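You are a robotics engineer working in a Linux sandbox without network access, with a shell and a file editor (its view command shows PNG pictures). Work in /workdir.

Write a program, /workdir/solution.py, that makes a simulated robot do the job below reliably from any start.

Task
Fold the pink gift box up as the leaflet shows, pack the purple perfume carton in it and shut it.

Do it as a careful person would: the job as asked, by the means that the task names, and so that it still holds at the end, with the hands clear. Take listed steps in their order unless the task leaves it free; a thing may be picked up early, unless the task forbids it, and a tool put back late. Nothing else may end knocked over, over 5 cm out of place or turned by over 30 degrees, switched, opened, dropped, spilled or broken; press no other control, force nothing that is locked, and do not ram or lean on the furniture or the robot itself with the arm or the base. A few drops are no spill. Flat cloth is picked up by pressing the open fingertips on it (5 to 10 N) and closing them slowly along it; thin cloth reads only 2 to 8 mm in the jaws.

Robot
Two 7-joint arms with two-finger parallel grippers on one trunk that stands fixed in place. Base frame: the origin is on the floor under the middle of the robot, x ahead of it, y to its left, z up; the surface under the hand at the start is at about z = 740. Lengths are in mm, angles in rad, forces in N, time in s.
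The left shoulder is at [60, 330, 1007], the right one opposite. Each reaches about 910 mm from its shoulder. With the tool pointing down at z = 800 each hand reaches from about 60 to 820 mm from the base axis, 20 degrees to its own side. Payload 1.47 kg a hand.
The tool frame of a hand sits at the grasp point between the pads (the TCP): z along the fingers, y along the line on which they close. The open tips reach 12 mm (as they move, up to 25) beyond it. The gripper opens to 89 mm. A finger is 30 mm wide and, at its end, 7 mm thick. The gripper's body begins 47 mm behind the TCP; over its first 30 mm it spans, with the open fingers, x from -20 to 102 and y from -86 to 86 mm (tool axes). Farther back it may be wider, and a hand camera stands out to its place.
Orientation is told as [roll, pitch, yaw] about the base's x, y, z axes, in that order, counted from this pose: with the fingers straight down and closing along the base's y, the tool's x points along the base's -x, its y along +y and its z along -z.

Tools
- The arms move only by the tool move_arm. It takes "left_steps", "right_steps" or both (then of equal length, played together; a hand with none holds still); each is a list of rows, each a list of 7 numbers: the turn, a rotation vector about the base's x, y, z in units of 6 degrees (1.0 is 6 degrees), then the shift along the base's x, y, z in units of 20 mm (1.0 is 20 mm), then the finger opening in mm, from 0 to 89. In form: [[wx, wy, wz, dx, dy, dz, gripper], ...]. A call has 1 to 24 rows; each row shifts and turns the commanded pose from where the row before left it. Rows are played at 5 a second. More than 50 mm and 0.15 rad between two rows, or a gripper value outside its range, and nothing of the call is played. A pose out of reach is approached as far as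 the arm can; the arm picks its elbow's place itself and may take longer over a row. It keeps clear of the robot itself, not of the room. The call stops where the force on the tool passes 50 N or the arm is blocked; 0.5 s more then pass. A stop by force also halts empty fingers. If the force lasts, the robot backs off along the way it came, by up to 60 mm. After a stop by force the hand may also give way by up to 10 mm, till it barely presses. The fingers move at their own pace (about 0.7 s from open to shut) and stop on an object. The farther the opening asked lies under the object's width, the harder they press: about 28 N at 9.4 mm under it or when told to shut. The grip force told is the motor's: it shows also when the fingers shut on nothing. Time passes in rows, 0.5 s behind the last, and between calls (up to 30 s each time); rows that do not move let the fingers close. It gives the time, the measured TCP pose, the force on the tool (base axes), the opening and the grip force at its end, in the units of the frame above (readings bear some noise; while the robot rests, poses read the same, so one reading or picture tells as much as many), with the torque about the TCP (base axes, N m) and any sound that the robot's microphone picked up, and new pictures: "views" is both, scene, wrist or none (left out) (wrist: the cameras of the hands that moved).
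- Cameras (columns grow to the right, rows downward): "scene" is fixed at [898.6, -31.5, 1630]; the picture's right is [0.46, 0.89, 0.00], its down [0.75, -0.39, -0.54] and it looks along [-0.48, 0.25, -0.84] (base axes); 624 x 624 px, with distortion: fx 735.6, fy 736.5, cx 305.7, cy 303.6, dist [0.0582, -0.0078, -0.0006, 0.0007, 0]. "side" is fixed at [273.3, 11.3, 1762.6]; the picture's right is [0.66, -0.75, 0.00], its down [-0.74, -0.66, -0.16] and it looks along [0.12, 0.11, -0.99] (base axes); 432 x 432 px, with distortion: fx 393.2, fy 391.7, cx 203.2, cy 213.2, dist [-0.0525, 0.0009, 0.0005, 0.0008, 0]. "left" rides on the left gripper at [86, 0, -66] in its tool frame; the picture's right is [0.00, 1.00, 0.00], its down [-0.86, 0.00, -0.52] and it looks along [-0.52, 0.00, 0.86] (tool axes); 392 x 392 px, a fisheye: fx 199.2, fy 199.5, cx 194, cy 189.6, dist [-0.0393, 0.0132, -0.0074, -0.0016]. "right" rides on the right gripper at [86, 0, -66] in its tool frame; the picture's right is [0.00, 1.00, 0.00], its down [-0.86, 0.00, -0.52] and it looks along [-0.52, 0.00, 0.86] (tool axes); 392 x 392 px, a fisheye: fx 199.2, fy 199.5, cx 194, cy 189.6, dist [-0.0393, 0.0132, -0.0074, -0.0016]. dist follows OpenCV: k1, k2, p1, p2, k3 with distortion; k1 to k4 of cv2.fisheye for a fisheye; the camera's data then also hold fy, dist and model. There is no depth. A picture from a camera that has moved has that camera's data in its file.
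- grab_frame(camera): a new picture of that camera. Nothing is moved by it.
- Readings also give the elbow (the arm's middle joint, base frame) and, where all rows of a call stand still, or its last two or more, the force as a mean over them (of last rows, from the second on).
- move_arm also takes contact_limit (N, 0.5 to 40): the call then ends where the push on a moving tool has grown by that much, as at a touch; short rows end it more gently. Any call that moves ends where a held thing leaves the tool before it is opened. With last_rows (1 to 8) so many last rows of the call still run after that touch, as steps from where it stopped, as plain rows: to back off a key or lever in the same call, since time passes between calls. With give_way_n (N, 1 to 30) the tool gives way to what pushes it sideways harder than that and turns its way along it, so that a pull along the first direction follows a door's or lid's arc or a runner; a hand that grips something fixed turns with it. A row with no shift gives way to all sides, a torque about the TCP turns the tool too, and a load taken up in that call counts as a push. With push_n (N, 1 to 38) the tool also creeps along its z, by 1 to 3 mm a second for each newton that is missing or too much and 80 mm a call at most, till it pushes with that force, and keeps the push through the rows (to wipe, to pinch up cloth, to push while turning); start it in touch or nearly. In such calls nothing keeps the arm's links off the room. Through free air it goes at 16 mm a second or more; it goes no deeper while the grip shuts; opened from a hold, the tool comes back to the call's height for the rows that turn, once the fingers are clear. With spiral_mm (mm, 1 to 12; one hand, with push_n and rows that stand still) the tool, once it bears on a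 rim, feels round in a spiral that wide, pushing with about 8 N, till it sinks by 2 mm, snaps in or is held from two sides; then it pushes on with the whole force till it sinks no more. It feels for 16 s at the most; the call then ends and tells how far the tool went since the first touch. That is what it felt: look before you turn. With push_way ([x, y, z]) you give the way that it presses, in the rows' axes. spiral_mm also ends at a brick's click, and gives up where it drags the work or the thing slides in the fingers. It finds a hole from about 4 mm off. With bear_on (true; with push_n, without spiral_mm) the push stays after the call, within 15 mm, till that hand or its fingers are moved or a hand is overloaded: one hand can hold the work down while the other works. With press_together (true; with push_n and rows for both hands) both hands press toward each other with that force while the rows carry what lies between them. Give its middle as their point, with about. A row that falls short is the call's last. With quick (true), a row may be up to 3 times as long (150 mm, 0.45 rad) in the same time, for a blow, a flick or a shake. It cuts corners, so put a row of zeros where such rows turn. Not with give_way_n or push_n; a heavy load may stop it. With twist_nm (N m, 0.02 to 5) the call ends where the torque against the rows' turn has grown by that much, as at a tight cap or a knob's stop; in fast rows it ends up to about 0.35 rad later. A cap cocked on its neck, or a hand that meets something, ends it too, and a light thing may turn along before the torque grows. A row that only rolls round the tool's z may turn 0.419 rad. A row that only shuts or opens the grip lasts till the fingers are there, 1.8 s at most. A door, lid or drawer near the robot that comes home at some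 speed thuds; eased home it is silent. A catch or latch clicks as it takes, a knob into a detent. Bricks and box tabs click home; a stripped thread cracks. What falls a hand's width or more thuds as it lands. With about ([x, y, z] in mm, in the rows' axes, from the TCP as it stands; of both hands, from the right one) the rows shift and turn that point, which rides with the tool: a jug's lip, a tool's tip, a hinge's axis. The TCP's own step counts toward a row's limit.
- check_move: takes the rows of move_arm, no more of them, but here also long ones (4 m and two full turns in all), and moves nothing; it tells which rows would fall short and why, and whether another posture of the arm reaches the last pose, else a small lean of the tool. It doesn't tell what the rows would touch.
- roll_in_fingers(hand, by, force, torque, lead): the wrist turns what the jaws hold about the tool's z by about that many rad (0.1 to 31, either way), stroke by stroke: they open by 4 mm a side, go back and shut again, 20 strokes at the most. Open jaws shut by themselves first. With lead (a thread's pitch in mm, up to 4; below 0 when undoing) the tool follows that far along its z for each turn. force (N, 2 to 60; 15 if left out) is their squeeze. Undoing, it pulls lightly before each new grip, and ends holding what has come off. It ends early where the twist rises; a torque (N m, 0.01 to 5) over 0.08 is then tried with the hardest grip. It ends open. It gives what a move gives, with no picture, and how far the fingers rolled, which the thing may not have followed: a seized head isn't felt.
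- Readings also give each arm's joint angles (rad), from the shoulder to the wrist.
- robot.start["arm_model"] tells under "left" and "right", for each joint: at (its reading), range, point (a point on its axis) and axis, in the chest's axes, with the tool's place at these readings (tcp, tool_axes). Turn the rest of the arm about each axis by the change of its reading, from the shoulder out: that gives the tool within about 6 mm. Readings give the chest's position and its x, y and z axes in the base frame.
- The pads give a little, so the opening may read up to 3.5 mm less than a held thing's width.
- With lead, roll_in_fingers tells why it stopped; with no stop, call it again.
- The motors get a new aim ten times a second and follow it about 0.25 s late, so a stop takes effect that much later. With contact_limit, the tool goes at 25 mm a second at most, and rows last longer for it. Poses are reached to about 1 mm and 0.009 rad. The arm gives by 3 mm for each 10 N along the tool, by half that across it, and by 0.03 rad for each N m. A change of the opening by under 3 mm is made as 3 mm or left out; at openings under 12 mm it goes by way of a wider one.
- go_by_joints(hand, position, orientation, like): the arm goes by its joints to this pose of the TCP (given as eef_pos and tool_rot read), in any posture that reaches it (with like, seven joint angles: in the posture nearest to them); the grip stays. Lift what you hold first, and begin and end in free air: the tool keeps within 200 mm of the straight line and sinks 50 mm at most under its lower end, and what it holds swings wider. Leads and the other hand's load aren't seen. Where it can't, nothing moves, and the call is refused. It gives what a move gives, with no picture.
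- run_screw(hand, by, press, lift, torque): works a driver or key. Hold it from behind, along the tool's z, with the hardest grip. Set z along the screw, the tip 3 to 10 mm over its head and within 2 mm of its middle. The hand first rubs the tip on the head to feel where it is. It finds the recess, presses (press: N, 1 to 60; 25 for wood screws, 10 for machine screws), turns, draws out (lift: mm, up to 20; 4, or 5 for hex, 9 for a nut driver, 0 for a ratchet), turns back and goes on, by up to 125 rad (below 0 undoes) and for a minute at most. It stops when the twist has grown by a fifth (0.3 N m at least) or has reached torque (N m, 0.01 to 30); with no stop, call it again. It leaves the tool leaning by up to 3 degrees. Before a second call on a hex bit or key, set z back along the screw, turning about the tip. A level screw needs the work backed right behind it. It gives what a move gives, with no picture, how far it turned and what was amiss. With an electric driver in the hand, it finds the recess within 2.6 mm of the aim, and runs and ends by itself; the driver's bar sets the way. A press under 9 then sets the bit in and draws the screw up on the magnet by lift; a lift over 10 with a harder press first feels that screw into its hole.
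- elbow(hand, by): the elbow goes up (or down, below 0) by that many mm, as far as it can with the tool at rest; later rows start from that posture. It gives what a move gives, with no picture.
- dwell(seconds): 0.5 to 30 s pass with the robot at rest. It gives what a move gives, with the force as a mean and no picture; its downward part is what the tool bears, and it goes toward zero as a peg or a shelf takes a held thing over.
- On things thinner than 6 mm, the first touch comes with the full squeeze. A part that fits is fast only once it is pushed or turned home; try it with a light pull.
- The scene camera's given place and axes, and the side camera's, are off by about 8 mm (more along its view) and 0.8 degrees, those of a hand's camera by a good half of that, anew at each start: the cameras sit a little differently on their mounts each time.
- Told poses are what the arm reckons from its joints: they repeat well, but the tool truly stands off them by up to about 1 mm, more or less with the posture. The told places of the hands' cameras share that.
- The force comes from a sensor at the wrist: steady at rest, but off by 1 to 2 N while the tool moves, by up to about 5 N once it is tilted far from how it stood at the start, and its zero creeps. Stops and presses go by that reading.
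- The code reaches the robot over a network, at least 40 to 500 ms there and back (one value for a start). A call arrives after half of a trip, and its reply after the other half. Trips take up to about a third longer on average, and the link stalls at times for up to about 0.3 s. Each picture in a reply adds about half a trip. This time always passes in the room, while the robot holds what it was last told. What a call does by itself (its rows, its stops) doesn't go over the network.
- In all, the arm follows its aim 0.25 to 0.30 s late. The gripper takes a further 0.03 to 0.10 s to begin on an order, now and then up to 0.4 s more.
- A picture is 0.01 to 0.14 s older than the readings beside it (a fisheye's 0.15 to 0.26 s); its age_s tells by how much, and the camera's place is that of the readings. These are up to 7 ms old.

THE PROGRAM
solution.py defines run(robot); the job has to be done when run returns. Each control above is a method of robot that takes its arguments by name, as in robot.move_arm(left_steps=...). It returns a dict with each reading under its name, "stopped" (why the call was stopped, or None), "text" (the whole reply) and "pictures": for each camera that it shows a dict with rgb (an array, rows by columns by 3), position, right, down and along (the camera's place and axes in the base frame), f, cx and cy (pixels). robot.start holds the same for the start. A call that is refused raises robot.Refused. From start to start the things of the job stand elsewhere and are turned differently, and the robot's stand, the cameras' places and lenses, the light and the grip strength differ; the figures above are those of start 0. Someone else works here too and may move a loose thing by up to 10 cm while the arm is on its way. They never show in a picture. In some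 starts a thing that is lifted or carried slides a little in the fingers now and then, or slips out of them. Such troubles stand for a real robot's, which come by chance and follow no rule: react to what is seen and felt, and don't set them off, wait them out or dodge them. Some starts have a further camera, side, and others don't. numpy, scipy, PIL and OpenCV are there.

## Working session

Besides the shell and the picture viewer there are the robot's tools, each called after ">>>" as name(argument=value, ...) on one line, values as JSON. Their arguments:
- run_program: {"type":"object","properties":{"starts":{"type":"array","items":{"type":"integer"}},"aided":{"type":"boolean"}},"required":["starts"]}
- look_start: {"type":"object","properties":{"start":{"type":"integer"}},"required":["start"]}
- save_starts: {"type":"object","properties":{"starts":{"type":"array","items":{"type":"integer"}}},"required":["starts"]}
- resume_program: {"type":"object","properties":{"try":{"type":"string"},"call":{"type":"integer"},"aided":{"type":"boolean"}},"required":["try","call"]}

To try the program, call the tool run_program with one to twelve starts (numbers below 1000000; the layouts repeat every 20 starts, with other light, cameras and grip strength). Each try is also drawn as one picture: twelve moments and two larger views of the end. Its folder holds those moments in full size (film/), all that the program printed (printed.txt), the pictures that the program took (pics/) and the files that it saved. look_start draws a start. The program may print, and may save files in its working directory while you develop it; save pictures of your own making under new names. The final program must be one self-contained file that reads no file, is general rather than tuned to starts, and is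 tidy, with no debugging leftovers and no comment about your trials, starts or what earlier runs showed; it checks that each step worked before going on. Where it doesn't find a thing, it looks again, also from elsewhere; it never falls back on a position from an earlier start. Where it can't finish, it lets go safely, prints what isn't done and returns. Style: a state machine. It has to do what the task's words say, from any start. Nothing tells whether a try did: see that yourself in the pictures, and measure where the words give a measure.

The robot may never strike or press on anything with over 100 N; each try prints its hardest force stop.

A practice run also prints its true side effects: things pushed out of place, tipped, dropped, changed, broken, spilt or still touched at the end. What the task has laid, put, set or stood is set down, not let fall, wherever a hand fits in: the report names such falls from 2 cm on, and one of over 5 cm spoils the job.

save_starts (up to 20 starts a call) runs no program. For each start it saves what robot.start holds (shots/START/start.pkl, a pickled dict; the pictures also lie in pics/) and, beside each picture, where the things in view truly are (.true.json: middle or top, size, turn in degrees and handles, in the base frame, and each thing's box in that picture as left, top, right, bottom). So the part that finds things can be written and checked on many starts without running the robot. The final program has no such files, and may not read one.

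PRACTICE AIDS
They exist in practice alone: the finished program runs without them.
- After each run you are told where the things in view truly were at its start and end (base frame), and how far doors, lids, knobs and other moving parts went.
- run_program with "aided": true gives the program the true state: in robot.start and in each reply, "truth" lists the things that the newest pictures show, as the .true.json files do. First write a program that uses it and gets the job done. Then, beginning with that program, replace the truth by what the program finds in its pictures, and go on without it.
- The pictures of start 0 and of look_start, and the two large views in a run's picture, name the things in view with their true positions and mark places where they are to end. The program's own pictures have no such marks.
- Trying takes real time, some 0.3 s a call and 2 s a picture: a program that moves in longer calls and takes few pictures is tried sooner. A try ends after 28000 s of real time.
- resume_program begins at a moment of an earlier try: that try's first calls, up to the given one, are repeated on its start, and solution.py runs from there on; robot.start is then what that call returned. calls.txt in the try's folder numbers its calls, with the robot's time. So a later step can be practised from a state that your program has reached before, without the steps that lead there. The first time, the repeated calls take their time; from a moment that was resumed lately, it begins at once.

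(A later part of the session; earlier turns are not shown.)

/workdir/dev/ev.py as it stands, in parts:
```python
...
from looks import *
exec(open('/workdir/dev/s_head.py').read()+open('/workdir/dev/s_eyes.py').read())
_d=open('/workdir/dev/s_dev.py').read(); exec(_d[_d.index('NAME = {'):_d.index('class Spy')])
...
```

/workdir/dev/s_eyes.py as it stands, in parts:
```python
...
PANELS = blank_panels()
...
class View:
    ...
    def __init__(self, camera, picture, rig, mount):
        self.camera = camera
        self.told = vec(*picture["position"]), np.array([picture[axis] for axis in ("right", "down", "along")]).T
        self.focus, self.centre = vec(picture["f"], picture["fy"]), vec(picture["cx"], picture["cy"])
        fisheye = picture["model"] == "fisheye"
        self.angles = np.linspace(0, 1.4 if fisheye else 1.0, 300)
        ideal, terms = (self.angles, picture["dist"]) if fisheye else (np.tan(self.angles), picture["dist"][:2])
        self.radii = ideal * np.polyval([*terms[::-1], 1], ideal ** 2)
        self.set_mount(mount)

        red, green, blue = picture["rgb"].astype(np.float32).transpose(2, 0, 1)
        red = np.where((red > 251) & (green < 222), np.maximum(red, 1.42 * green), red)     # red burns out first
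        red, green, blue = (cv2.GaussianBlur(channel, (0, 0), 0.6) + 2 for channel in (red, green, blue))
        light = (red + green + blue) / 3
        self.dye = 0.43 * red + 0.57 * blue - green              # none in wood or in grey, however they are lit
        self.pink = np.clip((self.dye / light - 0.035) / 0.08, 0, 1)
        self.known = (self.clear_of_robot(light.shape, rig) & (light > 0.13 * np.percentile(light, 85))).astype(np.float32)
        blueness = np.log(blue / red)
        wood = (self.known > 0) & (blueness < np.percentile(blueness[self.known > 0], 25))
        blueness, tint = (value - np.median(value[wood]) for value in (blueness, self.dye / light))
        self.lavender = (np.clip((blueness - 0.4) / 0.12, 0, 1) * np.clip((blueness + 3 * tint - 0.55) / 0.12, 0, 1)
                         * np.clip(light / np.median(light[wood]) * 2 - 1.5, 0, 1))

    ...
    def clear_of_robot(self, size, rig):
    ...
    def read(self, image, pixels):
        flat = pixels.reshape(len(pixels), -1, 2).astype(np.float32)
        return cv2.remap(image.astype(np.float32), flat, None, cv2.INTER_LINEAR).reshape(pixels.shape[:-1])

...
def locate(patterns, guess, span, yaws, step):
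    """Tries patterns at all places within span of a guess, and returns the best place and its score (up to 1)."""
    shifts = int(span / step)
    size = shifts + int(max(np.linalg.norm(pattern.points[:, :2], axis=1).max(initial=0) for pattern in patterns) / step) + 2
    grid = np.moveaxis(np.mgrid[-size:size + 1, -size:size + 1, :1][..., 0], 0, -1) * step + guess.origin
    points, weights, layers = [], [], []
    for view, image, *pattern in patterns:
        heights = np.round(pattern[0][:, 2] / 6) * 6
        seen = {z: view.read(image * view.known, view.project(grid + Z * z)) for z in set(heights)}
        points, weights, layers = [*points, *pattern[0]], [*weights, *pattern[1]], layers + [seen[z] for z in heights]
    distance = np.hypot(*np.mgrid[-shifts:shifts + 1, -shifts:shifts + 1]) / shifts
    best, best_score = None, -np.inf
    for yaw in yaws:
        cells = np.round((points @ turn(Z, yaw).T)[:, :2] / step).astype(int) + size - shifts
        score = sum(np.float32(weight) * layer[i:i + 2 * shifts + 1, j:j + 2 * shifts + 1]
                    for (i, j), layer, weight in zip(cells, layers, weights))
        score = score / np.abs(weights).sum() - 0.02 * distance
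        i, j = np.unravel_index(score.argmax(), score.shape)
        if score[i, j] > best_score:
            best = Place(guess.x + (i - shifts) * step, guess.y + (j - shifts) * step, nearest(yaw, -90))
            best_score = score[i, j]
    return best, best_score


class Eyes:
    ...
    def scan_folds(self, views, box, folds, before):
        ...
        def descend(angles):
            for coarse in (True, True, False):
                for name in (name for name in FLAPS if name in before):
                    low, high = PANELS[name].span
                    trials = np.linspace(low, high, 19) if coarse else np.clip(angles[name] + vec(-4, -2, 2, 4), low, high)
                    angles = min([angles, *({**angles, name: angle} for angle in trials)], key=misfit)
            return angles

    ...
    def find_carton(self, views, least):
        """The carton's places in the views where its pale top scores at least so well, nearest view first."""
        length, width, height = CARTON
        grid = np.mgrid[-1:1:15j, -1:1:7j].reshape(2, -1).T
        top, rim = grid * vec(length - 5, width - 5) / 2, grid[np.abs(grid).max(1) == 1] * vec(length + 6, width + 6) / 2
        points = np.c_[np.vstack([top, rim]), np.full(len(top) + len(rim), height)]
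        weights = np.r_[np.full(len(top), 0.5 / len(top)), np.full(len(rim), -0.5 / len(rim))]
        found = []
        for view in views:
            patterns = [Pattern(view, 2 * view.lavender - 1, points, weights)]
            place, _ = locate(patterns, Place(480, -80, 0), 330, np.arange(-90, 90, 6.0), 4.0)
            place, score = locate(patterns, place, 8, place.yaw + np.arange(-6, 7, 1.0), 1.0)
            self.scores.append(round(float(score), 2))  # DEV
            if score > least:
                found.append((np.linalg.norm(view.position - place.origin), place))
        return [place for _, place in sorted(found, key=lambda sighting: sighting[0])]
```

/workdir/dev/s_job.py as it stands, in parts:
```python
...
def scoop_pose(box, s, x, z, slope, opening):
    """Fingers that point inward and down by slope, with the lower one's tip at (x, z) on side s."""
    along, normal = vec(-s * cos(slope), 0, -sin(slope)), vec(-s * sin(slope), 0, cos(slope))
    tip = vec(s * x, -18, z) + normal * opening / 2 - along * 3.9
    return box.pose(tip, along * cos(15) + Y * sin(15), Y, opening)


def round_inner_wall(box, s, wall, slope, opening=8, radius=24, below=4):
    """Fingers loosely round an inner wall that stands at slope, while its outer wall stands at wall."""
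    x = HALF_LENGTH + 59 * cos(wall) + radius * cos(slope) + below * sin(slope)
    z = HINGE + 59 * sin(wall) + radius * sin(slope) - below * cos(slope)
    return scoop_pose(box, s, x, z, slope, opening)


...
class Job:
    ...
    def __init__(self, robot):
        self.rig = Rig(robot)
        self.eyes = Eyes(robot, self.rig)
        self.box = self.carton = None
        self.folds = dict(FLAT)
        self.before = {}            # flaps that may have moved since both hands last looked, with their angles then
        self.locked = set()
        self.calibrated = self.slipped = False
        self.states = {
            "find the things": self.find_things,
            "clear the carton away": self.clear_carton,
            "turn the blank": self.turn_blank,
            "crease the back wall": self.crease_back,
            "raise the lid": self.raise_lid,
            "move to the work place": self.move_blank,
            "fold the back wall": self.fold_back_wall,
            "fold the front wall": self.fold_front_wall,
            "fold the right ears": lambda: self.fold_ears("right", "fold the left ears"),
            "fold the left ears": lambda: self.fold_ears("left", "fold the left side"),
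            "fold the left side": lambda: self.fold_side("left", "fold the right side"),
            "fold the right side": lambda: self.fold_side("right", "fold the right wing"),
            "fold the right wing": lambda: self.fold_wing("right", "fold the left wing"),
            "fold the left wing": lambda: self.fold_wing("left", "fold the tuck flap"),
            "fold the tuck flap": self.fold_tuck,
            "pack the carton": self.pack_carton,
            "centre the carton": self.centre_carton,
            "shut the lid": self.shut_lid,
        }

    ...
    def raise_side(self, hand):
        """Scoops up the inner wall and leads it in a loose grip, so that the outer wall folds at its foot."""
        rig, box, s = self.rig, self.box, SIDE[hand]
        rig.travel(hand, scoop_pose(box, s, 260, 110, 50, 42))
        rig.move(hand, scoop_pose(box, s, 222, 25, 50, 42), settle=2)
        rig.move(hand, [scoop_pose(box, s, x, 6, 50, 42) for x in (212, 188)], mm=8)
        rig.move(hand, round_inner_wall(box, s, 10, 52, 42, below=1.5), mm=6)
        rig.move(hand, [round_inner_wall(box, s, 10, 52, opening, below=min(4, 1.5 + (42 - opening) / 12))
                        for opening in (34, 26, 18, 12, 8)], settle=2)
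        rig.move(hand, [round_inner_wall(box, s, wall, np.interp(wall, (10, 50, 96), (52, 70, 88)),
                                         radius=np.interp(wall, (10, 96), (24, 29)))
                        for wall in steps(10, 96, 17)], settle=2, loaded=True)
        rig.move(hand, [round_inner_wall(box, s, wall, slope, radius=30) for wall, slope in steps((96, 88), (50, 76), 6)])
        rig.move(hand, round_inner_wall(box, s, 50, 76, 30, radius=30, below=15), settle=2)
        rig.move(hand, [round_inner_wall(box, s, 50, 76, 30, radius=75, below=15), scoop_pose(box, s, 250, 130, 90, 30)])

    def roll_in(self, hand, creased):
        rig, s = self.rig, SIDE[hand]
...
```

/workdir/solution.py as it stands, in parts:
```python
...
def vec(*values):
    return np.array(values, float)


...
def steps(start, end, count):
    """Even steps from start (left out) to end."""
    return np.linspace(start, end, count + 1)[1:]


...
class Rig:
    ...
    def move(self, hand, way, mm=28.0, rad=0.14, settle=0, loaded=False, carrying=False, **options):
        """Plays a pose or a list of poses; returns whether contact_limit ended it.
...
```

```bash
cd /workdir && sed -n '/def carton_in_box/,$p' dev/s_job.py
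```

```text
    def carton_in_box(self):
        return (np.abs(self.box.local(self.carton.origin)[:2]) < (HALF_LENGTH, HALF_WIDTH)).all()

    def pack_carton(self):
        """Carries the carton low over the table, lifts it over the side wall and sets it down on the base."""
        self.seek_carton()
        if self.carton_in_box():
            return "centre the carton"
        box, home = self.box, self.pick_carton()

        def pose(x, y, height):
            return box.pose((x, y, height), -Z, -X, GRIP)

        try:
            self.carry_carton([pose(215, -30, GRIP_HEIGHT + 10)])
            self.confirm("left")
            self.carry_carton([pose(185, -30, 92), pose(0, -24, 92), pose(0, -6, 86), pose(0, -6, 64)])
            if self.lower_carton() > 30:
                self.carry_carton([pose(0, -24, 125)])
                raise Setback("the carton does not go into the box")
        except Setback:
            if self.holds_carton():
                self.carry_carton([over_carton(home, self.rig.tip("right")[2] - TABLE, GRIP)])
            raise
        self.release_carton()
        self.rig.move("right", [self.by("right", (0, 0, 50)), self.by("right", (0, -30, 130))])

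    def centre_carton(self):
        """Slides the carton to the box's middle if it leans, or lies in the way of the wings or the tuck flap."""
        rig, box = self.rig, self.box
        self.seek_carton()
        if not self.carton_in_box():
            return "pack the carton"

        # The top of a carton that leans looks out of shape. A side wall hides its end from the camera on that side.
        level = self.eyes.find_carton(self.eyes.views(), 0.7 if self.slipped else 0.6)
        seen = max(level or [self.carton], key=lambda place: abs(box.local(place.origin)[0]))
        carton = Place(seen.x, seen.y, nearest(seen.yaw, box.yaw, 180))
        corners = box.local(carton.world(vec(*product((-1, 1), (-1, 1), (0,))) * CARTON / 2))
        if level and np.abs(corners[:, 0]).max() < 77 and corners[:, 1].min() > -43:
            return "shut the lid"

        def on_carton(place, height):
            return place.pose((0, 0, height), lean(y=-8), -Y, 40)

        def over_wall(x, height):
            return box.pose((x, corners[:, 1].mean(), height), lean(x=10), -Y)

        self.hold_side("left")
        if level:
            top = CARD + CARTON[2]
            rig.travel("right", on_carton(carton, 150))
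            rig.move("right", on_carton(carton, top + 8), settle=1)
            rig.push("right", 16, -Z)
            rig.move("right", on_carton(box, rig.tip("right")[2] - TABLE), mm=2, settle=2, push_n=16)
        else:                                                    # its raised end is pushed off the wall's top
            rig.travel("right", over_wall(165, 150))
            rig.move("right", over_wall(165, 61), settle=1)
            rig.move("right", over_wall(80, 61), mm=5, settle=2, loaded=True)
        self.withdraw("right", back=90)
        self.withdraw("left")

    def reopen_lid(self):
        """Bends a lid that has not caught back again: the tuck flap only folds against a lid that springs up."""
        rig, box, lid, tuck = self.rig, self.box, self.lid_angle(), self.folds["tuck"]
        self.hold_side("right")
        self.expect({"lid": -29, "tuck": 46})
        rig.travel("left", inside_tuck(box, lid, tuck, -190, -40))
        rig.move("left", [inside_tuck(box, lid, tuck, x, 34) for x in (-125, -62)], mm=15)
        rig.move("left", [inside_tuck(box, angle, tuck) for angle in steps(lid, -64, 20)], settle=2, loaded=True)
        way = [inside_tuck(box, angle, tuck) for angle in steps(-64, -15, 8)]
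        rig.move("left", way + [inside_tuck(box, -15, tuck, -160)])
        self.withdraw("right")

    def shut_lid(self):
        """Brings the lid down with the tuck flap held bent, so that the flap goes in behind the front wall."""
        shut = {"lid": 90, "tuck": 88}
        if self.lid_angle() > 10:                # from closer in, the fingers cannot hide a lid that has come up again
            for hand in HANDS:
                self.rest(hand, Y * SIDE[hand] * 90)
            self.expect(shut)
            self.look()
        rig, box, lid = self.rig, self.box, self.lid_angle()
        if lid > 84:
            return "done"
        if lid > 10:
            return self.reopen_lid()
        self.expect(shut)

        def pushing(angle, pitch, opening):
            return rear_finger(box, on_lid(angle, np.interp(angle, (-20, 10, 40), (5, 22, 38))), pitch, opening)

        def push_lid(start, end):
            rig.move("left", [pushing(angle, np.interp(angle, (20, 57), (-8, -17)), 89)
                              for angle in steps(start, end, 1 + int((end - start) / 5))], settle=1)

        # While the lid stands steeply, a push on it would slide the box; the right fingers stop that.
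        rig.travel("right", before_front_wall(box, (130, -25, 70)))
        rig.move("right", before_front_wall(box, (0, -14, 0)), mm=25)
        rig.move("right", before_front_wall(box), mm=4, settle=1)
        behind = on_lid(lid, 5, off=18)
        rig.travel("left", rear_finger(box, behind + vec(0, 70), -8, 89))
        rig.move("left", rear_finger(box, behind, -8, 89), mm=20, settle=1)
        push_lid(lid, 38)
        rig.move("right", [before_front_wall(box, (0, -14, 0)), before_front_wall(box, (150, -14, 110))])
        push_lid(38, 66)

        # The right fingers back the box up, while the left ones close over the lid's edge and bend the flap in.
        rig.travel("right", behind_back_wall(box, (130, 20, 70)))
        rig.move("right", behind_back_wall(box, (0, 14, 0)), mm=25)
        rig.move("right", behind_back_wall(box), mm=4, settle=1)
        rig.move("left", [pushing(66, -17, opening) for opening in (80, 71, 61)], settle=2)
        for start, end in (((66, 40, 0), (58, 75, 2)), ((58, 75, 2), (54, 114, 4)), ((54, 114, 4), (73, 112, 4))):
            rig.move("left", [astride_edge(box, *step) for step in steps(start, end, 7)], settle=2, loaded=True)

        # The flap is behind the front wall now; the rear finger alone presses the lid home.
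        rig.move("left", [pushing(72, *step) for step in steps((24, 43), (15, 70), 5)], settle=2, loaded=True)
        way = [pushing(*step, 70) for step in steps((72, 15), (86, 8), 5)]
        rig.move("left", way + [pushing(angle, 8, 70) for angle in (88, 90, 92, 93.5)], settle=2, loaded=True)
        rig.move("right", [behind_back_wall(box, (0, 14, 0)), behind_back_wall(box, (130, 20, 70))])
        self.rest("right")
        rig.move("left", [pushing(angle, 8, 70) for angle in steps(92, 50, 11)])
        rig.move("left", self.by("left", (-30, 0, 70)))


def run(robot):
    Job(robot).run()
```

```bash
cd /workdir && python3 - <<'E'
def rep(a,b):
    global s
    assert s.count(a)==1,(a,s.count(a)); s=s.replace(a,b)
p='dev/s_job.py'; s=open(p).read()
rep('''        self.locked = set()
        self.calibrated = self.slipped = False
''','''        self.locked = set()         # sides whose tabs were felt or heard to go home
        self.slipped = False        # whether the carton fell since it was last set down
        self.calibrated = False
''')
rep('''        rig.move(hand, [round_inner_wall(box, s, wall, slope, radius=30) for wall, slope in steps((96, 88), (50, 76), 6)])
''','''        rig.move(hand, [round_inner_wall(box, s, *step, radius=30) for step in steps((96, 88), (50, 76), 6)])
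''')
rep('''        rig.move(hand, [round_inner_wall(box, s, 50, 76, 30, radius=75, below=15), scoop_pose(box, s, 250, 130, 90, 30)])
''','''        rig.move(hand, [round_inner_wall(box, s, 50, 76, 30, radius=75, below=15),
                        scoop_pose(box, s, 250, 130, 90, 30)])
''')
rep('''        """Bends a lid that has not caught back again: the tuck flap only folds against a lid that springs up."""
''','''        """Bends the lid back after a failed closing: the tuck flap only folds against a lid that springs up."""
''')
open(p,'w').write(s)
p='dev/s_eyes.py'; s=open(p).read()
rep('''        self.known = (self.clear_of_robot(light.shape, rig) & (light > 0.13 * np.percentile(light, 85))).astype(np.float32)
''','''        lit = light > 0.13 * np.percentile(light, 85)
        self.known = (self.clear_of_robot(light.shape, rig) & lit).astype(np.float32)
''')
rep('''    size = shifts + int(max(np.linalg.norm(pattern.points[:, :2], axis=1).max(initial=0) for pattern in patterns) / step) + 2
''','''    radius = max(np.linalg.norm(pattern.points[:, :2], axis=1).max(initial=0) for pattern in patterns)
    size = shifts + int(radius / step) + 2
''')
rep('''                    low, high = PANELS[name].span
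                    trials = np.linspace(low, high, 19) if coarse else np.clip(angles[name] + vec(-4, -2, 2, 4), low, high)
                    angles = min([angles, *({**angles, name: angle} for angle in trials)], key=misfit)
''','''                    span = PANELS[name].span
                    choices = np.linspace(*span, 19) if coarse else np.clip(angles[name] + vec(-4, -2, 2, 4), *span)
                    angles = min([angles, *({**angles, name: angle} for angle in choices)], key=misfit)
''')
open(p,'w').write(s)
E
dev/final; awk 'length>120{print NR": "length}' solution.py; sed -n '50,75p' dev/dry.py | cut -c1-200
```

```text
745: 121
        carton=Place(*c['centre'][:2],c['yaw'])
        mounts=HANDS
        def views(s,hands=HANDS): return []
        def find_blank(s,v,g): return Place(*b['centre'][:2],b['yaw'])
        def calibrate(s,v,box): return box
        def fit_box(s,v,box,folds,before,mm,lost): return box,folds
        def find_carton(s,v): return s.carton
    job.eyes=E(); sd=job.release_carton
    def down():
        sd(); t=job.rig.tip('right'); a=job.rig.axes['right'][:,0]; job.eyes.carton=Place(t[0],t[1],np.degrees(np.arctan2(a[1],a[0])))
    job.release_carton=down
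    seq=[]
    for name,f in list(job.states.items()):
        def g(name=name,f=f):
            out=f()
            if not out and name.split()[0] in('clear','turn','move'): seq.append(f"{name.split()[0]}({job.box.x:.0f},{job.box.y:.0f},{job.box.yaw:.0f})" if name[0]!='c' else f'park({job.eyes.carton.x:
            return out
        job.states[name]=g
    job.run(); print(i,b['centre'][:2],b['yaw'],' '.join(seq),f't={r.rows/5:.0f} elbow {r.elb:.0f}',r.elbw)
    if r.near: print('     near',*(f'{k}={v[0]}({v[1]})' for k,v in r.near.items()))
    for k,v in r.bad.items():
        if v[0]>0.12: print('    ',k,float(v[0]),v[1])
for i in map(int,sys.argv[1:]): main(i)
```

```bash
cd /workdir && sed -n 745p solution.py; python3 - <<'E'
p='/workdir/dev/s_eyes.py'; s=open(p).read()
a='''        top, rim = grid * vec(length - 5, width - 5) / 2, grid[np.abs(grid).max(1) == 1] * vec(length + 6, width + 6) / 2
'''
assert a in s
s=s.replace(a,'''        top = grid * vec(length - 5, width - 5) / 2
        rim = grid[np.abs(grid).max(1) == 1] * vec(length + 6, width + 6) / 2
''')
open(p,'w').write(s)
E
sed -i 's/def find_carton(s,v): return s.carton/def find_carton(s,v,least): return [s.carton]/' dev/dry.py; dev/final; python3 dev/dry.py 6 3 | cut -c1-200; cp solution.py dev/solution_092.py; md5sum solution.py
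```

```text
        top, rim = grid * vec(length - 5, width - 5) / 2, grid[np.abs(grid).max(1) == 1] * vec(length + 6, width + 6) / 2
Done: the box is folded up, packed and shut.
6 [421.0, 216.0] -59.0 park(460,-266) move(460,140,-90) t=773 elbow -352 ['g', 'fold_side']
     near r:fold_ears=13(6)
     l:g/fold_ears/hold 0.13 (5, 12, 13, 138, 25, 26, 173)
     l:g/fold_ears/withdraw 0.13 (17, -5, -5, 135, 18, 48, 173)
     l:g/fold_side/roll_in 0.36 (77, 13, -60, 136, 18, 38, 173)
Done: the box is folded up, packed and shut.
3 [475.0, 142.0] -97.0 park(460,-251) turn(445,140,-86) t=774 elbow -349 ['g', 'fold_side']
     l:g/fold_ears/hold 0.16 (-6, 12, 26, 142, 22, 21, -173)
     l:g/fold_ears/withdraw 0.15 (-21, -11, 34, 138, 27, 49, -173)
     l:g/fold_side/roll_in 0.37 (-74, -11, 89, 141, 18, 39, 173)
b4e03130984091a537b8469f90bcc4c9  solution.py
```

>>> run_program(starts=[100,101,102,103,104,105,108,109,111,112,113,117])

```text
start 100: the program ran to its end; ended at 1065 s after 555 calls; force stops 0; side effects: none; picture: runs/092_start100/film.png
truly, at the start (base frame, mm): pink gift box middle [391.0, 222.0, 741.0], turned -69.0 degrees; purple perfume carton middle [378.0, -49.0, 758.0], turned -135.0 degrees; pink gift box inside top [395.0, 223.0, 743.0], turned -69.0 degrees; pink gift box right inner wall middle [454.0, 54.0, 741.0], turned to 0.0 degrees (shut 90.0, open 0.0); pink gift box right wall top middle [444.0, 82.0, 741.0], turned to 0.0 degrees (shut 90.0, open 0.0); pink gift box right outer wall middle [433.0, 110.0, 741.0], turned to -0.0 degrees (shut 90.0, open 0.0); pink gift box left back ear middle [425.0, 356.0, 741.0], turned to 0.0 degrees (shut 90.0, open 0.0); pink gift box left outer wall middle [349.0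, 334.0, 741.0], turned to -0.0 degrees (shut 90.0, open 0.0); pink gift box right front ear middle [357.0, 88.0, 741.0], turned to -0.0 degrees (shut 90.0, open 0.0); pink gift box left wall top middle [338.0, 362.0, 741.0], turned to 0.0 degrees (shut 90.0, open 0.0); pink gift box left inner wall middle [328.0, 390.0, 741.0], turned to 0.0 degrees (shut 90.0, open 0.0); pink gift box left lid wing middle [506.0, 373.0, 741.0], turned to 0.0 degrees (shut 90.0, open 0.0); pink gift box right back ear middle [505.0, 143.0, 741.0], turned to 0.0 degrees (shut 90.0, open 0.0); pink gift box back wall middle [467.0, 250.0, 741.0], turned to -0.0 degrees (shut 90.0, open 0.0); pink gift box left front ear middle [277.0, 300.0, 741.0], turned to -0.0 degrees (shut 90.0, open 0.0); pink gift box lid middle [540.0, 278.0, 741.0], turned to -0.0 degrees (shut 90.0, open 0.0)
truly, at the end (base frame, mm): pink gift box middle [455.0, 141.0, 741.0], turned -79.0 degrees; purple perfume carton middle [449.0, 141.0, 761.0], turned -79.0 degrees; pink gift box inside top [459.0, 142.0, 743.0], turned -79.0 degrees; pink gift box left wall top middle [439.0, 230.0, 794.0], turned to 93.5 degrees (shut 90.0, open 0.0); pink gift box right wall top middle [472.0, 52.0, 794.0], turned to 92.6 degrees (shut 90.0, open 0.0); pink gift box left lid wing middle [441.0, 221.0, 773.0], turned to 92.5 degrees (shut 90.0, open 0.0); pink gift box left outer wall middle [438.0, 233.0, 768.0], turned to 89.5 degrees (shut 90.0, open 0.0); pink gift box left inner wall middle [440.0, 226.0, 768.0], turned to 85.7 degrees (shut 90.0, open 0.0); pink gift box left front ear middle [409.0, 224.0, 767.0], turned to 89.5 degrees (shut 90.0, open 0.0); pink gift box right front ear middle [442.0,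 47.0, 767.0], turned to 89.5 degrees (shut 90.0, open 0.0); pink gift box right lid wing middle [471.0, 62.0, 773.0], turned to 93.1 degrees (shut 90.0, open 0.0); pink gift box lid middle [456.0, 141.0, 792.0], turned to 91.5 degrees (shut 90.0, open 0.0); pink gift box right outer wall middle [473.0, 49.0, 768.0], turned to 89.5 degrees (shut 90.0, open 0.0); pink gift box right inner wall middle [471.0, 56.0, 768.0], turned to 86.6 degrees (shut 90.0, open 0.0); pink gift box left back ear middle [469.0, 235.0, 766.0], turned to 89.5 degrees (shut 90.0, open 0.0); pink gift box right back ear middle [502.0, 58.0, 766.0], turned to 89.5 degrees (shut 90.0, open 0.0)
truly, parts that move: pink gift box right inner wall turns from 90 (shut) to 0 (open) degrees: 0 at the start, 0 to 108.4 on the way, 86.6 at the end; pink gift box right wall top turns from 90 (shut) to 0 (open) degrees: 0 at the start, -0.6 to 98.4 on the way, 92.6 at the end; pink gift box right outer wall turns from 90 (shut) to 0 (open) degrees: -0 at the start, -0 to 90.5 on the way, 89.5 at the end; pink gift box left back ear turns from 90 (shut) to 0 (open) degrees: 0 at the start, -42.7 to 162.1 on the way, 89.5 at the end; pink gift box left outer wall turns from 90 (shut) to 0 (open) degrees: -0 at the start, -0 to 90.5 on the way, 89.5 at the end; pink gift box right front ear turns from 90 (shut) to 0 (open) degrees: -0 at the start, -78.1 to 164.5 on the way, 89.5 at the end; pink gift box left wall top turns from 90 (shut) to 0 (open) degrees: 0 at the start, 0 to 94.9 on the way, 93.5 at the end; pink gift box left inner wall turns from 90 (shut) to 0 (open) degrees: 0 at the start, 0 to 108.5 on the way, 85.7 at the end
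Done: the box is folded up, packed and shut.

start 101: the program ran to its end; ended at 1302 s after 622 calls; force stops 0; side effects: none; picture: runs/092_start101/film.png
truly, at the start (base frame, mm): pink gift box middle [429.0, 80.0, 741.0], turned 27.0 degrees; purple perfume carton middle [372.0, -172.0, 758.0], turned 172.0 degrees; pink gift box inside top [427.0, 83.0, 743.0], turned 27.0 degrees; pink gift box right back ear middle [494.0, 202.0, 741.0], turned to 0.0 degrees (shut 90.0, open 0.0); pink gift box right lid wing middle [445.0, 269.0, 741.0], turned to 0.0 degrees (shut 90.0, open 0.0); pink gift box back wall middle [392.0, 152.0, 741.0], turned to -0.0 degrees (shut 90.0, open 0.0); pink gift box right outer wall middle [535.0, 135.0, 741.0], turned to -0.0 degrees (shut 90.0, open 0.0); pink gift box lid middle [356.0, 222.0, 741.0], turned to -0.0 degrees (shut 90.0, open 0.0); pink gift box right wall top middle [562.0, 148.0, 741.0], turned to 0.0 degrees (shut 90.0, open 0.0); pink gift box right inner wall middle [588.0, 162.0, 741.0], turned to 0.0 degrees (shut 90.0, open 0.0); pink gift box tuck flap middle [322.0, 289.0, 741.0], turned to -0.0 degrees (shut 90.0, open 0.0); pink gift box right front ear middle [566.0, 61.0, 741.0], turned to -0.0 degrees (shut 90.0, open 0.0); pink gift box left front ear middle [364.0, -42.0, 741.0], turned to -0.0 degrees (shut 90.0, open 0.0); pink gift box front wall middle [465.0, 9.0, 741.0], turned to 0.0 degrees (shut 90.0, open 0.0); pink gift box left back ear middle [292.0, 99.0, 741.0], turned to 0.0 degrees (shut 90.0, open 0.0); pink gift box left lid wing middle [265.0, 177.0, 741.0], turned to 0.0 degrees (shut 90.0, open 0.0)
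truly, at the end (base frame, mm): pink gift box middle [458.0, 135.0, 741.0], turned -86.0 degrees; purple perfume carton middle [452.0, 135.0, 761.0], turned -86.0 degrees; pink gift box inside top [462.0, 135.0, 743.0], turned -86.0 degrees; pink gift box left wall top middle [452.0, 225.0, 794.0], turned to 93.4 degrees (shut 90.0, open 0.0); pink gift box right wall top middle [464.0, 45.0, 794.0], turned to 93.0 degrees (shut 90.0, open 0.0); pink gift box left lid wing middle [453.0, 216.0, 773.0], turned to 92.0 degrees (shut 90.0, open 0.0); pink gift box right lid wing middle [464.0, 54.0, 773.0], turned to 93.2 degrees (shut 90.0, open 0.0); pink gift box left front ear middle [421.0, 223.0, 767.0], turned to 89.5 degrees (shut 90.0, open 0.0); pink gift box right front ear middle [433.0, 43.0, 767.0], turned to 89.5 degrees (shut 90.0, open 0.0); pink gift box left outer wall middle [451.0, 228.0, 768.0], turned to 89.5 degrees (shut 90.0, open 0.0); pink gift box left inner wall middle [452.0, 221.0, 768.0], turned to 85.8 degrees (shut 90.0, open 0.0); pink gift box right outer wall middle [464.0, 42.0, 768.0], turned to 89.5 degrees (shut 90.0, open 0.0); pink gift box right inner wall middle [464.0, 49.0, 768.0], turned to 86.2 degrees (shut 90.0, open 0.0); pink gift box lid middle [459.0, 135.0, 792.0], turned to 91.5 degrees (shut 90.0, open 0.0); pink gift box left back ear middle [482.0, 227.0, 766.0], turned to 89.5 degrees (shut 90.0, open 0.0); pink gift box right back ear middle [494.0, 47.0, 766.0], turned to 89.5 degrees (shut 90.0, open 0.0)
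truly, parts that move: pink gift box right back ear turns from 90 (shut) to 0 (open) degrees: 0 at the start, -59.3 to 161.6 on the way, 89.5 at the end; pink gift box right lid wing turns from 90 (shut) to 0 (open) degrees: 0 at the start, 0 to 172 on the way, 93.2 at the end; pink gift box back wall turns from 90 (shut) to 0 (open) degrees: -0 at the start, -0 to 157.8 on the way, 90.7 at the end; pink gift box right outer wall turns from 90 (shut) to 0 (open) degrees: -0 at the start, -0 to 90.5 on the way, 89.5 at the end; pink gift box lid turns from 90 (shut) to 0 (open) degrees: -0 at the start, -55.2 to 91.5 on the way, 91.5 at the end; pink gift box right wall top turns from 90 (shut) to 0 (open) degrees: 0 at the start, -0.6 to 98.6 on the way, 93 at the end; pink gift box right inner wall turns from 90 (shut) to 0 (open) degrees: 0 at the start, 0 to 108.1 on the way, 86.2 at the end; pink gift box tuck flap turns from 90 (shut) to 0 (open) degrees: -0 at the start, -1.4 to 114.6 on the way, 88 at the end
pack the carton: the fingers came down on the carton
Done: the box is folded up, packed and shut.

start 102: the program ran to its end; ended at 1076 s after 556 calls; force stops 0; side effects: none; picture: runs/092_start102/film.png
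truly, at the start (base frame, mm): pink gift box middle [455.0, 133.0, 741.0], turned -44.0 degrees; purple perfume carton middle [473.0, -112.0, 758.0], turned 38.0 degrees; pink gift box inside top [458.0, 136.0, 743.0], turned -44.0 degrees; pink gift box right front ear middle [481.0, -3.0, 741.0], turned to -0.0 degrees (shut 90.0, open 0.0); pink gift box left outer wall middle [369.0, 216.0, 741.0], turned to -0.0 degrees (shut 90.0, open 0.0); pink gift box left back ear middle [429.0, 269.0, 741.0], turned to 0.0 degrees (shut 90.0, open 0.0); pink gift box left wall top middle [348.0, 237.0, 741.0], turned to 0.0 degrees (shut 90.0, open 0.0); pink gift box right inner wall middle [584.0, 8.0, 741.0], turned to 0.0 degrees (shut 90.0, open 0.0); pink gift box right wall top middle [563.0, 28.0, 741.0], turned to 0.0 degrees (shut 90.0, open 0.0); pink gift box left inner wall middle [327.0, 258.0, 741.0], turned to 0.0 degrees (shut 90.0, open 0.0); pink gift box back wall middle [511.0, 191.0, 741.0], turned to -0.0 degrees (shut 90.0, open 0.0); pink gift box right outer wall middle [541.0, 49.0, 741.0], turned to -0.0 degrees (shut 90.0, open 0.0); pink gift box left front ear middle [319.0, 155.0, 741.0], turned to -0.0 degrees (shut 90.0, open 0.0); pink gift box left lid wing middle [494.0, 318.0, 741.0], turned to 0.0 degrees (shut 90.0, open 0.0); pink gift box front wall middle [399.0, 75.0, 741.0], turned to 0.0 degrees (shut 90.0, open 0.0); pink gift box lid middle [566.0, 247.0, 741.0], turned to -0.0 degrees (shut 90.0, open 0.0)
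truly, at the end (base frame, mm): pink gift box middle [462.0, 139.0, 741.0], turned -88.0 degrees; purple perfume carton middle [455.0, 139.0, 761.0], turned 92.0 degrees; pink gift box inside top [466.0, 139.0, 743.0], turned -88.0 degrees; pink gift box left wall top middle [458.0, 229.0, 794.0], turned to 93.5 degrees (shut 90.0, open 0.0); pink gift box right wall top middle [465.0, 48.0, 794.0], turned to 93.1 degrees (shut 90.0, open 0.0); pink gift box left lid wing middle [459.0, 220.0, 773.0], turned to 92.8 degrees (shut 90.0, open 0.0); pink gift box right lid wing middle [465.0, 57.0, 773.0], turned to 91.6 degrees (shut 90.0, open 0.0); pink gift box left front ear middle [427.0, 227.0, 767.0], turned to 89.5 degrees (shut 90.0, open 0.0); pink gift box right front ear middle [434.0, 47.0, 767.0], turned to 89.5 degrees (shut 90.0, open 0.0); pink gift box left outer wall middle [458.0, 232.0, 768.0], turned to 89.5 degrees (shut 90.0, open 0.0); pink gift box left inner wall middle [458.0, 225.0, 768.0], turned to 85.8 degrees (shut 90.0, open 0.0); pink gift box right outer wall middle [465.0, 45.0, 768.0], turned to 89.5 degrees (shut 90.0, open 0.0); pink gift box right inner wall middle [465.0, 52.0, 768.0], turned to 86.1 degrees (shut 90.0, open 0.0); pink gift box lid middle [462.0, 139.0, 792.0], turned to 91.5 degrees (shut 90.0, open 0.0); pink gift box left back ear middle [488.0, 230.0, 766.0], turned to 89.5 degrees (shut 90.0, open 0.0); pink gift box right back ear middle [495.0, 50.0, 766.0], turned to 89.5 degrees (shut 90.0, open 0.0)
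truly, parts that move: pink gift box right front ear turns from 90 (shut) to 0 (open) degrees: -0 at the start, -78.2 to 164.8 on the way, 89.5 at the end; pink gift box left outer wall turns from 90 (shut) to 0 (open) degrees: -0 at the start, -0 to 90.3 on the way, 89.5 at the end; pink gift box left back ear turns from 90 (shut) to 0 (open) degrees: 0 at the start, -42 to 161 on the way, 89.5 at the end; pink gift box left wall top turns from 90 (shut) to 0 (open) degrees: 0 at the start, -0.3 to 95 on the way, 93.5 at the end; pink gift box right inner wall turns from 90 (shut) to 0 (open) degrees: 0 at the start, 0 to 107.3 on the way, 86.1 at the end; pink gift box right wall top turns from 90 (shut) to 0 (open) degrees: 0 at the start, -2.4 to 98.3 on the way, 93.1 at the end; pink gift box left inner wall turns from 90 (shut) to 0 (open) degrees: 0 at the start, 0 to 108.2 on the way, 85.8 at the end; pink gift box back wall turns from 90 (shut) to 0 (open) degrees: -0 at the start, -0 to 157.6 on the way, 90.8 at the end
Done: the box is folded up, packed and shut.

start 103: the program ran to its end; ended at 1103 s after 585 calls; force stops 0; side effects: none; picture: runs/092_start103/film.png
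truly, at the start (base frame, mm): pink gift box middle [475.0, 142.0, 741.0], turned -97.0 degrees; purple perfume carton middle [557.0, -112.0, 758.0], turned 21.0 degrees; pink gift box inside top [479.0, 141.0, 743.0], turned -97.0 degrees; pink gift box left front ear middle [411.0, 265.0, 741.0], turned to -0.0 degrees (shut 90.0, open 0.0); pink gift box front wall middle [396.0, 152.0, 741.0], turned to 0.0 degrees (shut 90.0, open 0.0); pink gift box left outer wall middle [491.0, 261.0, 741.0], turned to -0.0 degrees (shut 90.0, open 0.0); pink gift box left wall top middle [495.0, 291.0, 741.0], turned to 0.0 degrees (shut 90.0, open 0.0); pink gift box left inner wall middle [498.0, 320.0, 741.0], turned to 0.0 degrees (shut 90.0, open 0.0); pink gift box left back ear middle [568.0, 244.0, 741.0], turned to 0.0 degrees (shut 90.0, open 0.0); pink gift box back wall middle [555.0, 132.0, 741.0], turned to -0.0 degrees (shut 90.0, open 0.0); pink gift box right front ear middle [382.0, 40.0, 741.0], turned to -0.0 degrees (shut 90.0, open 0.0); pink gift box right outer wall middle [460.0, 23.0, 741.0], turned to -0.0 degrees (shut 90.0, open 0.0); pink gift box right wall top middle [456.0, -7.0, 741.0], turned to 0.0 degrees (shut 90.0, open 0.0); pink gift box left lid wing middle [647.0, 222.0, 741.0], turned to 0.0 degrees (shut 90.0, open 0.0); pink gift box right back ear middle [539.0, 19.0, 741.0], turned to 0.0 degrees (shut 90.0, open 0.0); pink gift box lid middle [634.0, 122.0, 741.0], turned to -0.0 degrees (shut 90.0, open 0.0)
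truly, at the end (base frame, mm): pink gift box middle [465.0, 143.0, 741.0], turned -90.0 degrees; purple perfume carton middle [459.0, 141.0, 761.0], turned 90.0 degrees; pink gift box inside top [469.0, 143.0, 743.0], turned -90.0 degrees; pink gift box right wall top middle [464.0, 52.0, 794.0], turned to 92.7 degrees (shut 90.0, open 0.0); pink gift box left wall top middle [465.0, 233.0, 794.0], turned to 93.4 degrees (shut 90.0, open 0.0); pink gift box right lid wing middle [465.0, 61.0, 773.0], turned to 90.0 degrees (shut 90.0, open 0.0); pink gift box left lid wing middle [466.0, 224.0, 773.0], turned to 91.2 degrees (shut 90.0, open 0.0); pink gift box right front ear middle [434.0, 53.0, 767.0], turned to 89.5 degrees (shut 90.0, open 0.0); pink gift box left front ear middle [435.0, 233.0, 767.0], turned to 89.5 degrees (shut 90.0, open 0.0); pink gift box right outer wall middle [464.0, 49.0, 768.0], turned to 89.5 degrees (shut 90.0, open 0.0); pink gift box left outer wall middle [465.0, 236.0, 768.0], turned to 89.5 degrees (shut 90.0, open 0.0); pink gift box right inner wall middle [464.0, 56.0, 768.0], turned to 86.5 degrees (shut 90.0, open 0.0); pink gift box left inner wall middle [465.0, 229.0, 768.0], turned to 85.8 degrees (shut 90.0, open 0.0); pink gift box lid middle [466.0, 143.0, 792.0], turned to 91.5 degrees (shut 90.0, open 0.0); pink gift box right back ear middle [494.0, 52.0, 766.0], turned to 89.5 degrees (shut 90.0, open 0.0); pink gift box left back ear middle [495.0, 233.0, 766.0], turned to 89.5 degrees (shut 90.0, open 0.0)
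truly, parts that move: pink gift box left front ear turns from 90 (shut) to 0 (open) degrees: -0 at the start, -78.5 to 162 on the way, 89.5 at the end; pink gift box front wall turns from 90 (shut) to 0 (open) degrees: 0 at the start, 0 to 161.1 on the way, 89.8 at the end; pink gift box left outer wall turns from 90 (shut) to 0 (open) degrees: -0 at the start, -0 to 90.2 on the way, 89.5 at the end; pink gift box left wall top turns from 90 (shut) to 0 (open) degrees: 0 at the start, -0.3 to 95 on the way, 93.4 at the end; pink gift box left inner wall turns from 90 (shut) to 0 (open) degrees: 0 at the start, 0 to 109.2 on the way, 85.8 at the end; pink gift box left back ear turns from 90 (shut) to 0 (open) degrees: 0 at the start, -45 to 163.5 on the way, 89.5 at the end; pink gift box back wall turns from 90 (shut) to 0 (open) degrees: -0 at the start, -0 to 158.4 on the way, 90.7 at the end; pink gift box right front ear turns from 90 (shut) to 0 (open) degrees: -0 at the start, -78.5 to 162 on the way, 89.5 at the end
clear the carton away: the fingers came down on the carton
Done: the box is folded up, packed and shut.

start 104: the program ran to its end; ended at 1164 s after 552 calls; force stops 0; side effects: none; picture: runs/092_start104/film.png
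truly, at the start (base frame, mm): pink gift box middle [444.0, 110.0, 741.0], turned -45.0 degrees; purple perfume carton middle [497.0, -155.0, 758.0], turned 174.0 degrees; pink gift box inside top [447.0, 113.0, 743.0], turned -45.0 degrees; pink gift box left back ear middle [419.0, 246.0, 741.0], turned to 0.0 degrees (shut 90.0, open 0.0); pink gift box left outer wall middle [359.0, 195.0, 741.0], turned to -0.0 degrees (shut 90.0, open 0.0); pink gift box back wall middle [501.0, 167.0, 741.0], turned to -0.0 degrees (shut 90.0, open 0.0); pink gift box left wall top middle [337.0, 216.0, 741.0], turned to 0.0 degrees (shut 90.0, open 0.0); pink gift box left inner wall middle [317.0, 236.0, 741.0], turned to 0.0 degrees (shut 90.0, open 0.0); pink gift box right front ear middle [469.0, -26.0, 741.0], turned to -0.0 degrees (shut 90.0, open 0.0); pink gift box left front ear middle [308.0, 134.0, 741.0], turned to -0.0 degrees (shut 90.0, open 0.0); pink gift box left lid wing middle [485.0, 295.0, 741.0], turned to 0.0 degrees (shut 90.0, open 0.0); pink gift box front wall middle [387.0, 53.0, 741.0], turned to 0.0 degrees (shut 90.0, open 0.0); pink gift box lid middle [556.0, 223.0, 741.0], turned to -0.0 degrees (shut 90.0, open 0.0); pink gift box right inner wall middle [571.0, -16.0, 741.0], turned to 0.0 degrees (shut 90.0, open 0.0); pink gift box right wall top middle [550.0, 5.0, 741.0], turned to 0.0 degrees (shut 90.0, open 0.0); pink gift box right back ear middle [580.0, 87.0, 741.0], turned to 0.0 degrees (shut 90.0, open 0.0)
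truly, at the end (base frame, mm): pink gift box middle [462.0, 141.0, 741.0], turned -90.0 degrees; purple perfume carton middle [455.0, 140.0, 761.0], turned -91.0 degrees; pink gift box inside top [466.0, 141.0, 743.0], turned -90.0 degrees; pink gift box right wall top middle [461.0, 51.0, 794.0], turned to 92.6 degrees (shut 90.0, open 0.0); pink gift box left wall top middle [462.0, 231.0, 794.0], turned to 93.5 degrees (shut 90.0, open 0.0); pink gift box right lid wing middle [462.0, 59.0, 773.0], turned to 90.6 degrees (shut 90.0, open 0.0); pink gift box left lid wing middle [463.0, 222.0, 773.0], turned to 93.5 degrees (shut 90.0, open 0.0); pink gift box right front ear middle [431.0, 51.0, 767.0], turned to 89.5 degrees (shut 90.0, open 0.0); pink gift box left front ear middle [432.0, 231.0, 767.0], turned to 89.5 degrees (shut 90.0, open 0.0); pink gift box right outer wall middle [461.0, 48.0, 768.0], turned to 89.5 degrees (shut 90.0, open 0.0); pink gift box left outer wall middle [462.0, 235.0, 768.0], turned to 89.5 degrees (shut 90.0, open 0.0); pink gift box right inner wall middle [461.0, 55.0, 768.0], turned to 86.6 degrees (shut 90.0, open 0.0); pink gift box left inner wall middle [462.0, 228.0, 768.0], turned to 85.8 degrees (shut 90.0, open 0.0); pink gift box lid middle [463.0, 141.0, 792.0], turned to 91.5 degrees (shut 90.0, open 0.0); pink gift box right back ear middle [491.0, 51.0, 766.0], turned to 89.5 degrees (shut 90.0, open 0.0); pink gift box left back ear middle [493.0, 231.0, 766.0], turned to 89.5 degrees (shut 90.0, open 0.0)
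truly, parts that move: pink gift box left back ear turns from 90 (shut) to 0 (open) degrees: 0 at the start, -68.7 to 162.5 on the way, 89.5 at the end; pink gift box left outer wall turns from 90 (shut) to 0 (open) degrees: -0 at the start, -0 to 90.5 on the way, 89.5 at the end; pink gift box back wall turns from 90 (shut) to 0 (open) degrees: -0 at the start, -0 to 160.5 on the way, 90.8 at the end; pink gift box left wall top turns from 90 (shut) to 0 (open) degrees: 0 at the start, -3.4 to 95 on the way, 93.5 at the end; pink gift box left inner wall turns from 90 (shut) to 0 (open) degrees: 0 at the start, 0 to 108.8 on the way, 85.8 at the end; pink gift box right front ear turns from 90 (shut) to 0 (open) degrees: -0 at the start, -78.6 to 163 on the way, 89.5 at the end; pink gift box left front ear turns from 90 (shut) to 0 (open) degrees: -0 at the start, -78.6 to 165.2 on the way, 89.5 at the end; pink gift box left lid wing turns from 90 (shut) to 0 (open) degrees: 0 at the start, -4.3 to 172 on the way, 93.5 at the end
Done: the box is folded up, packed and shut.

start 105: the program ran to its end; ended at 1235 s after 549 calls; force stops 0; side effects: none; picture: runs/092_start105/film.png
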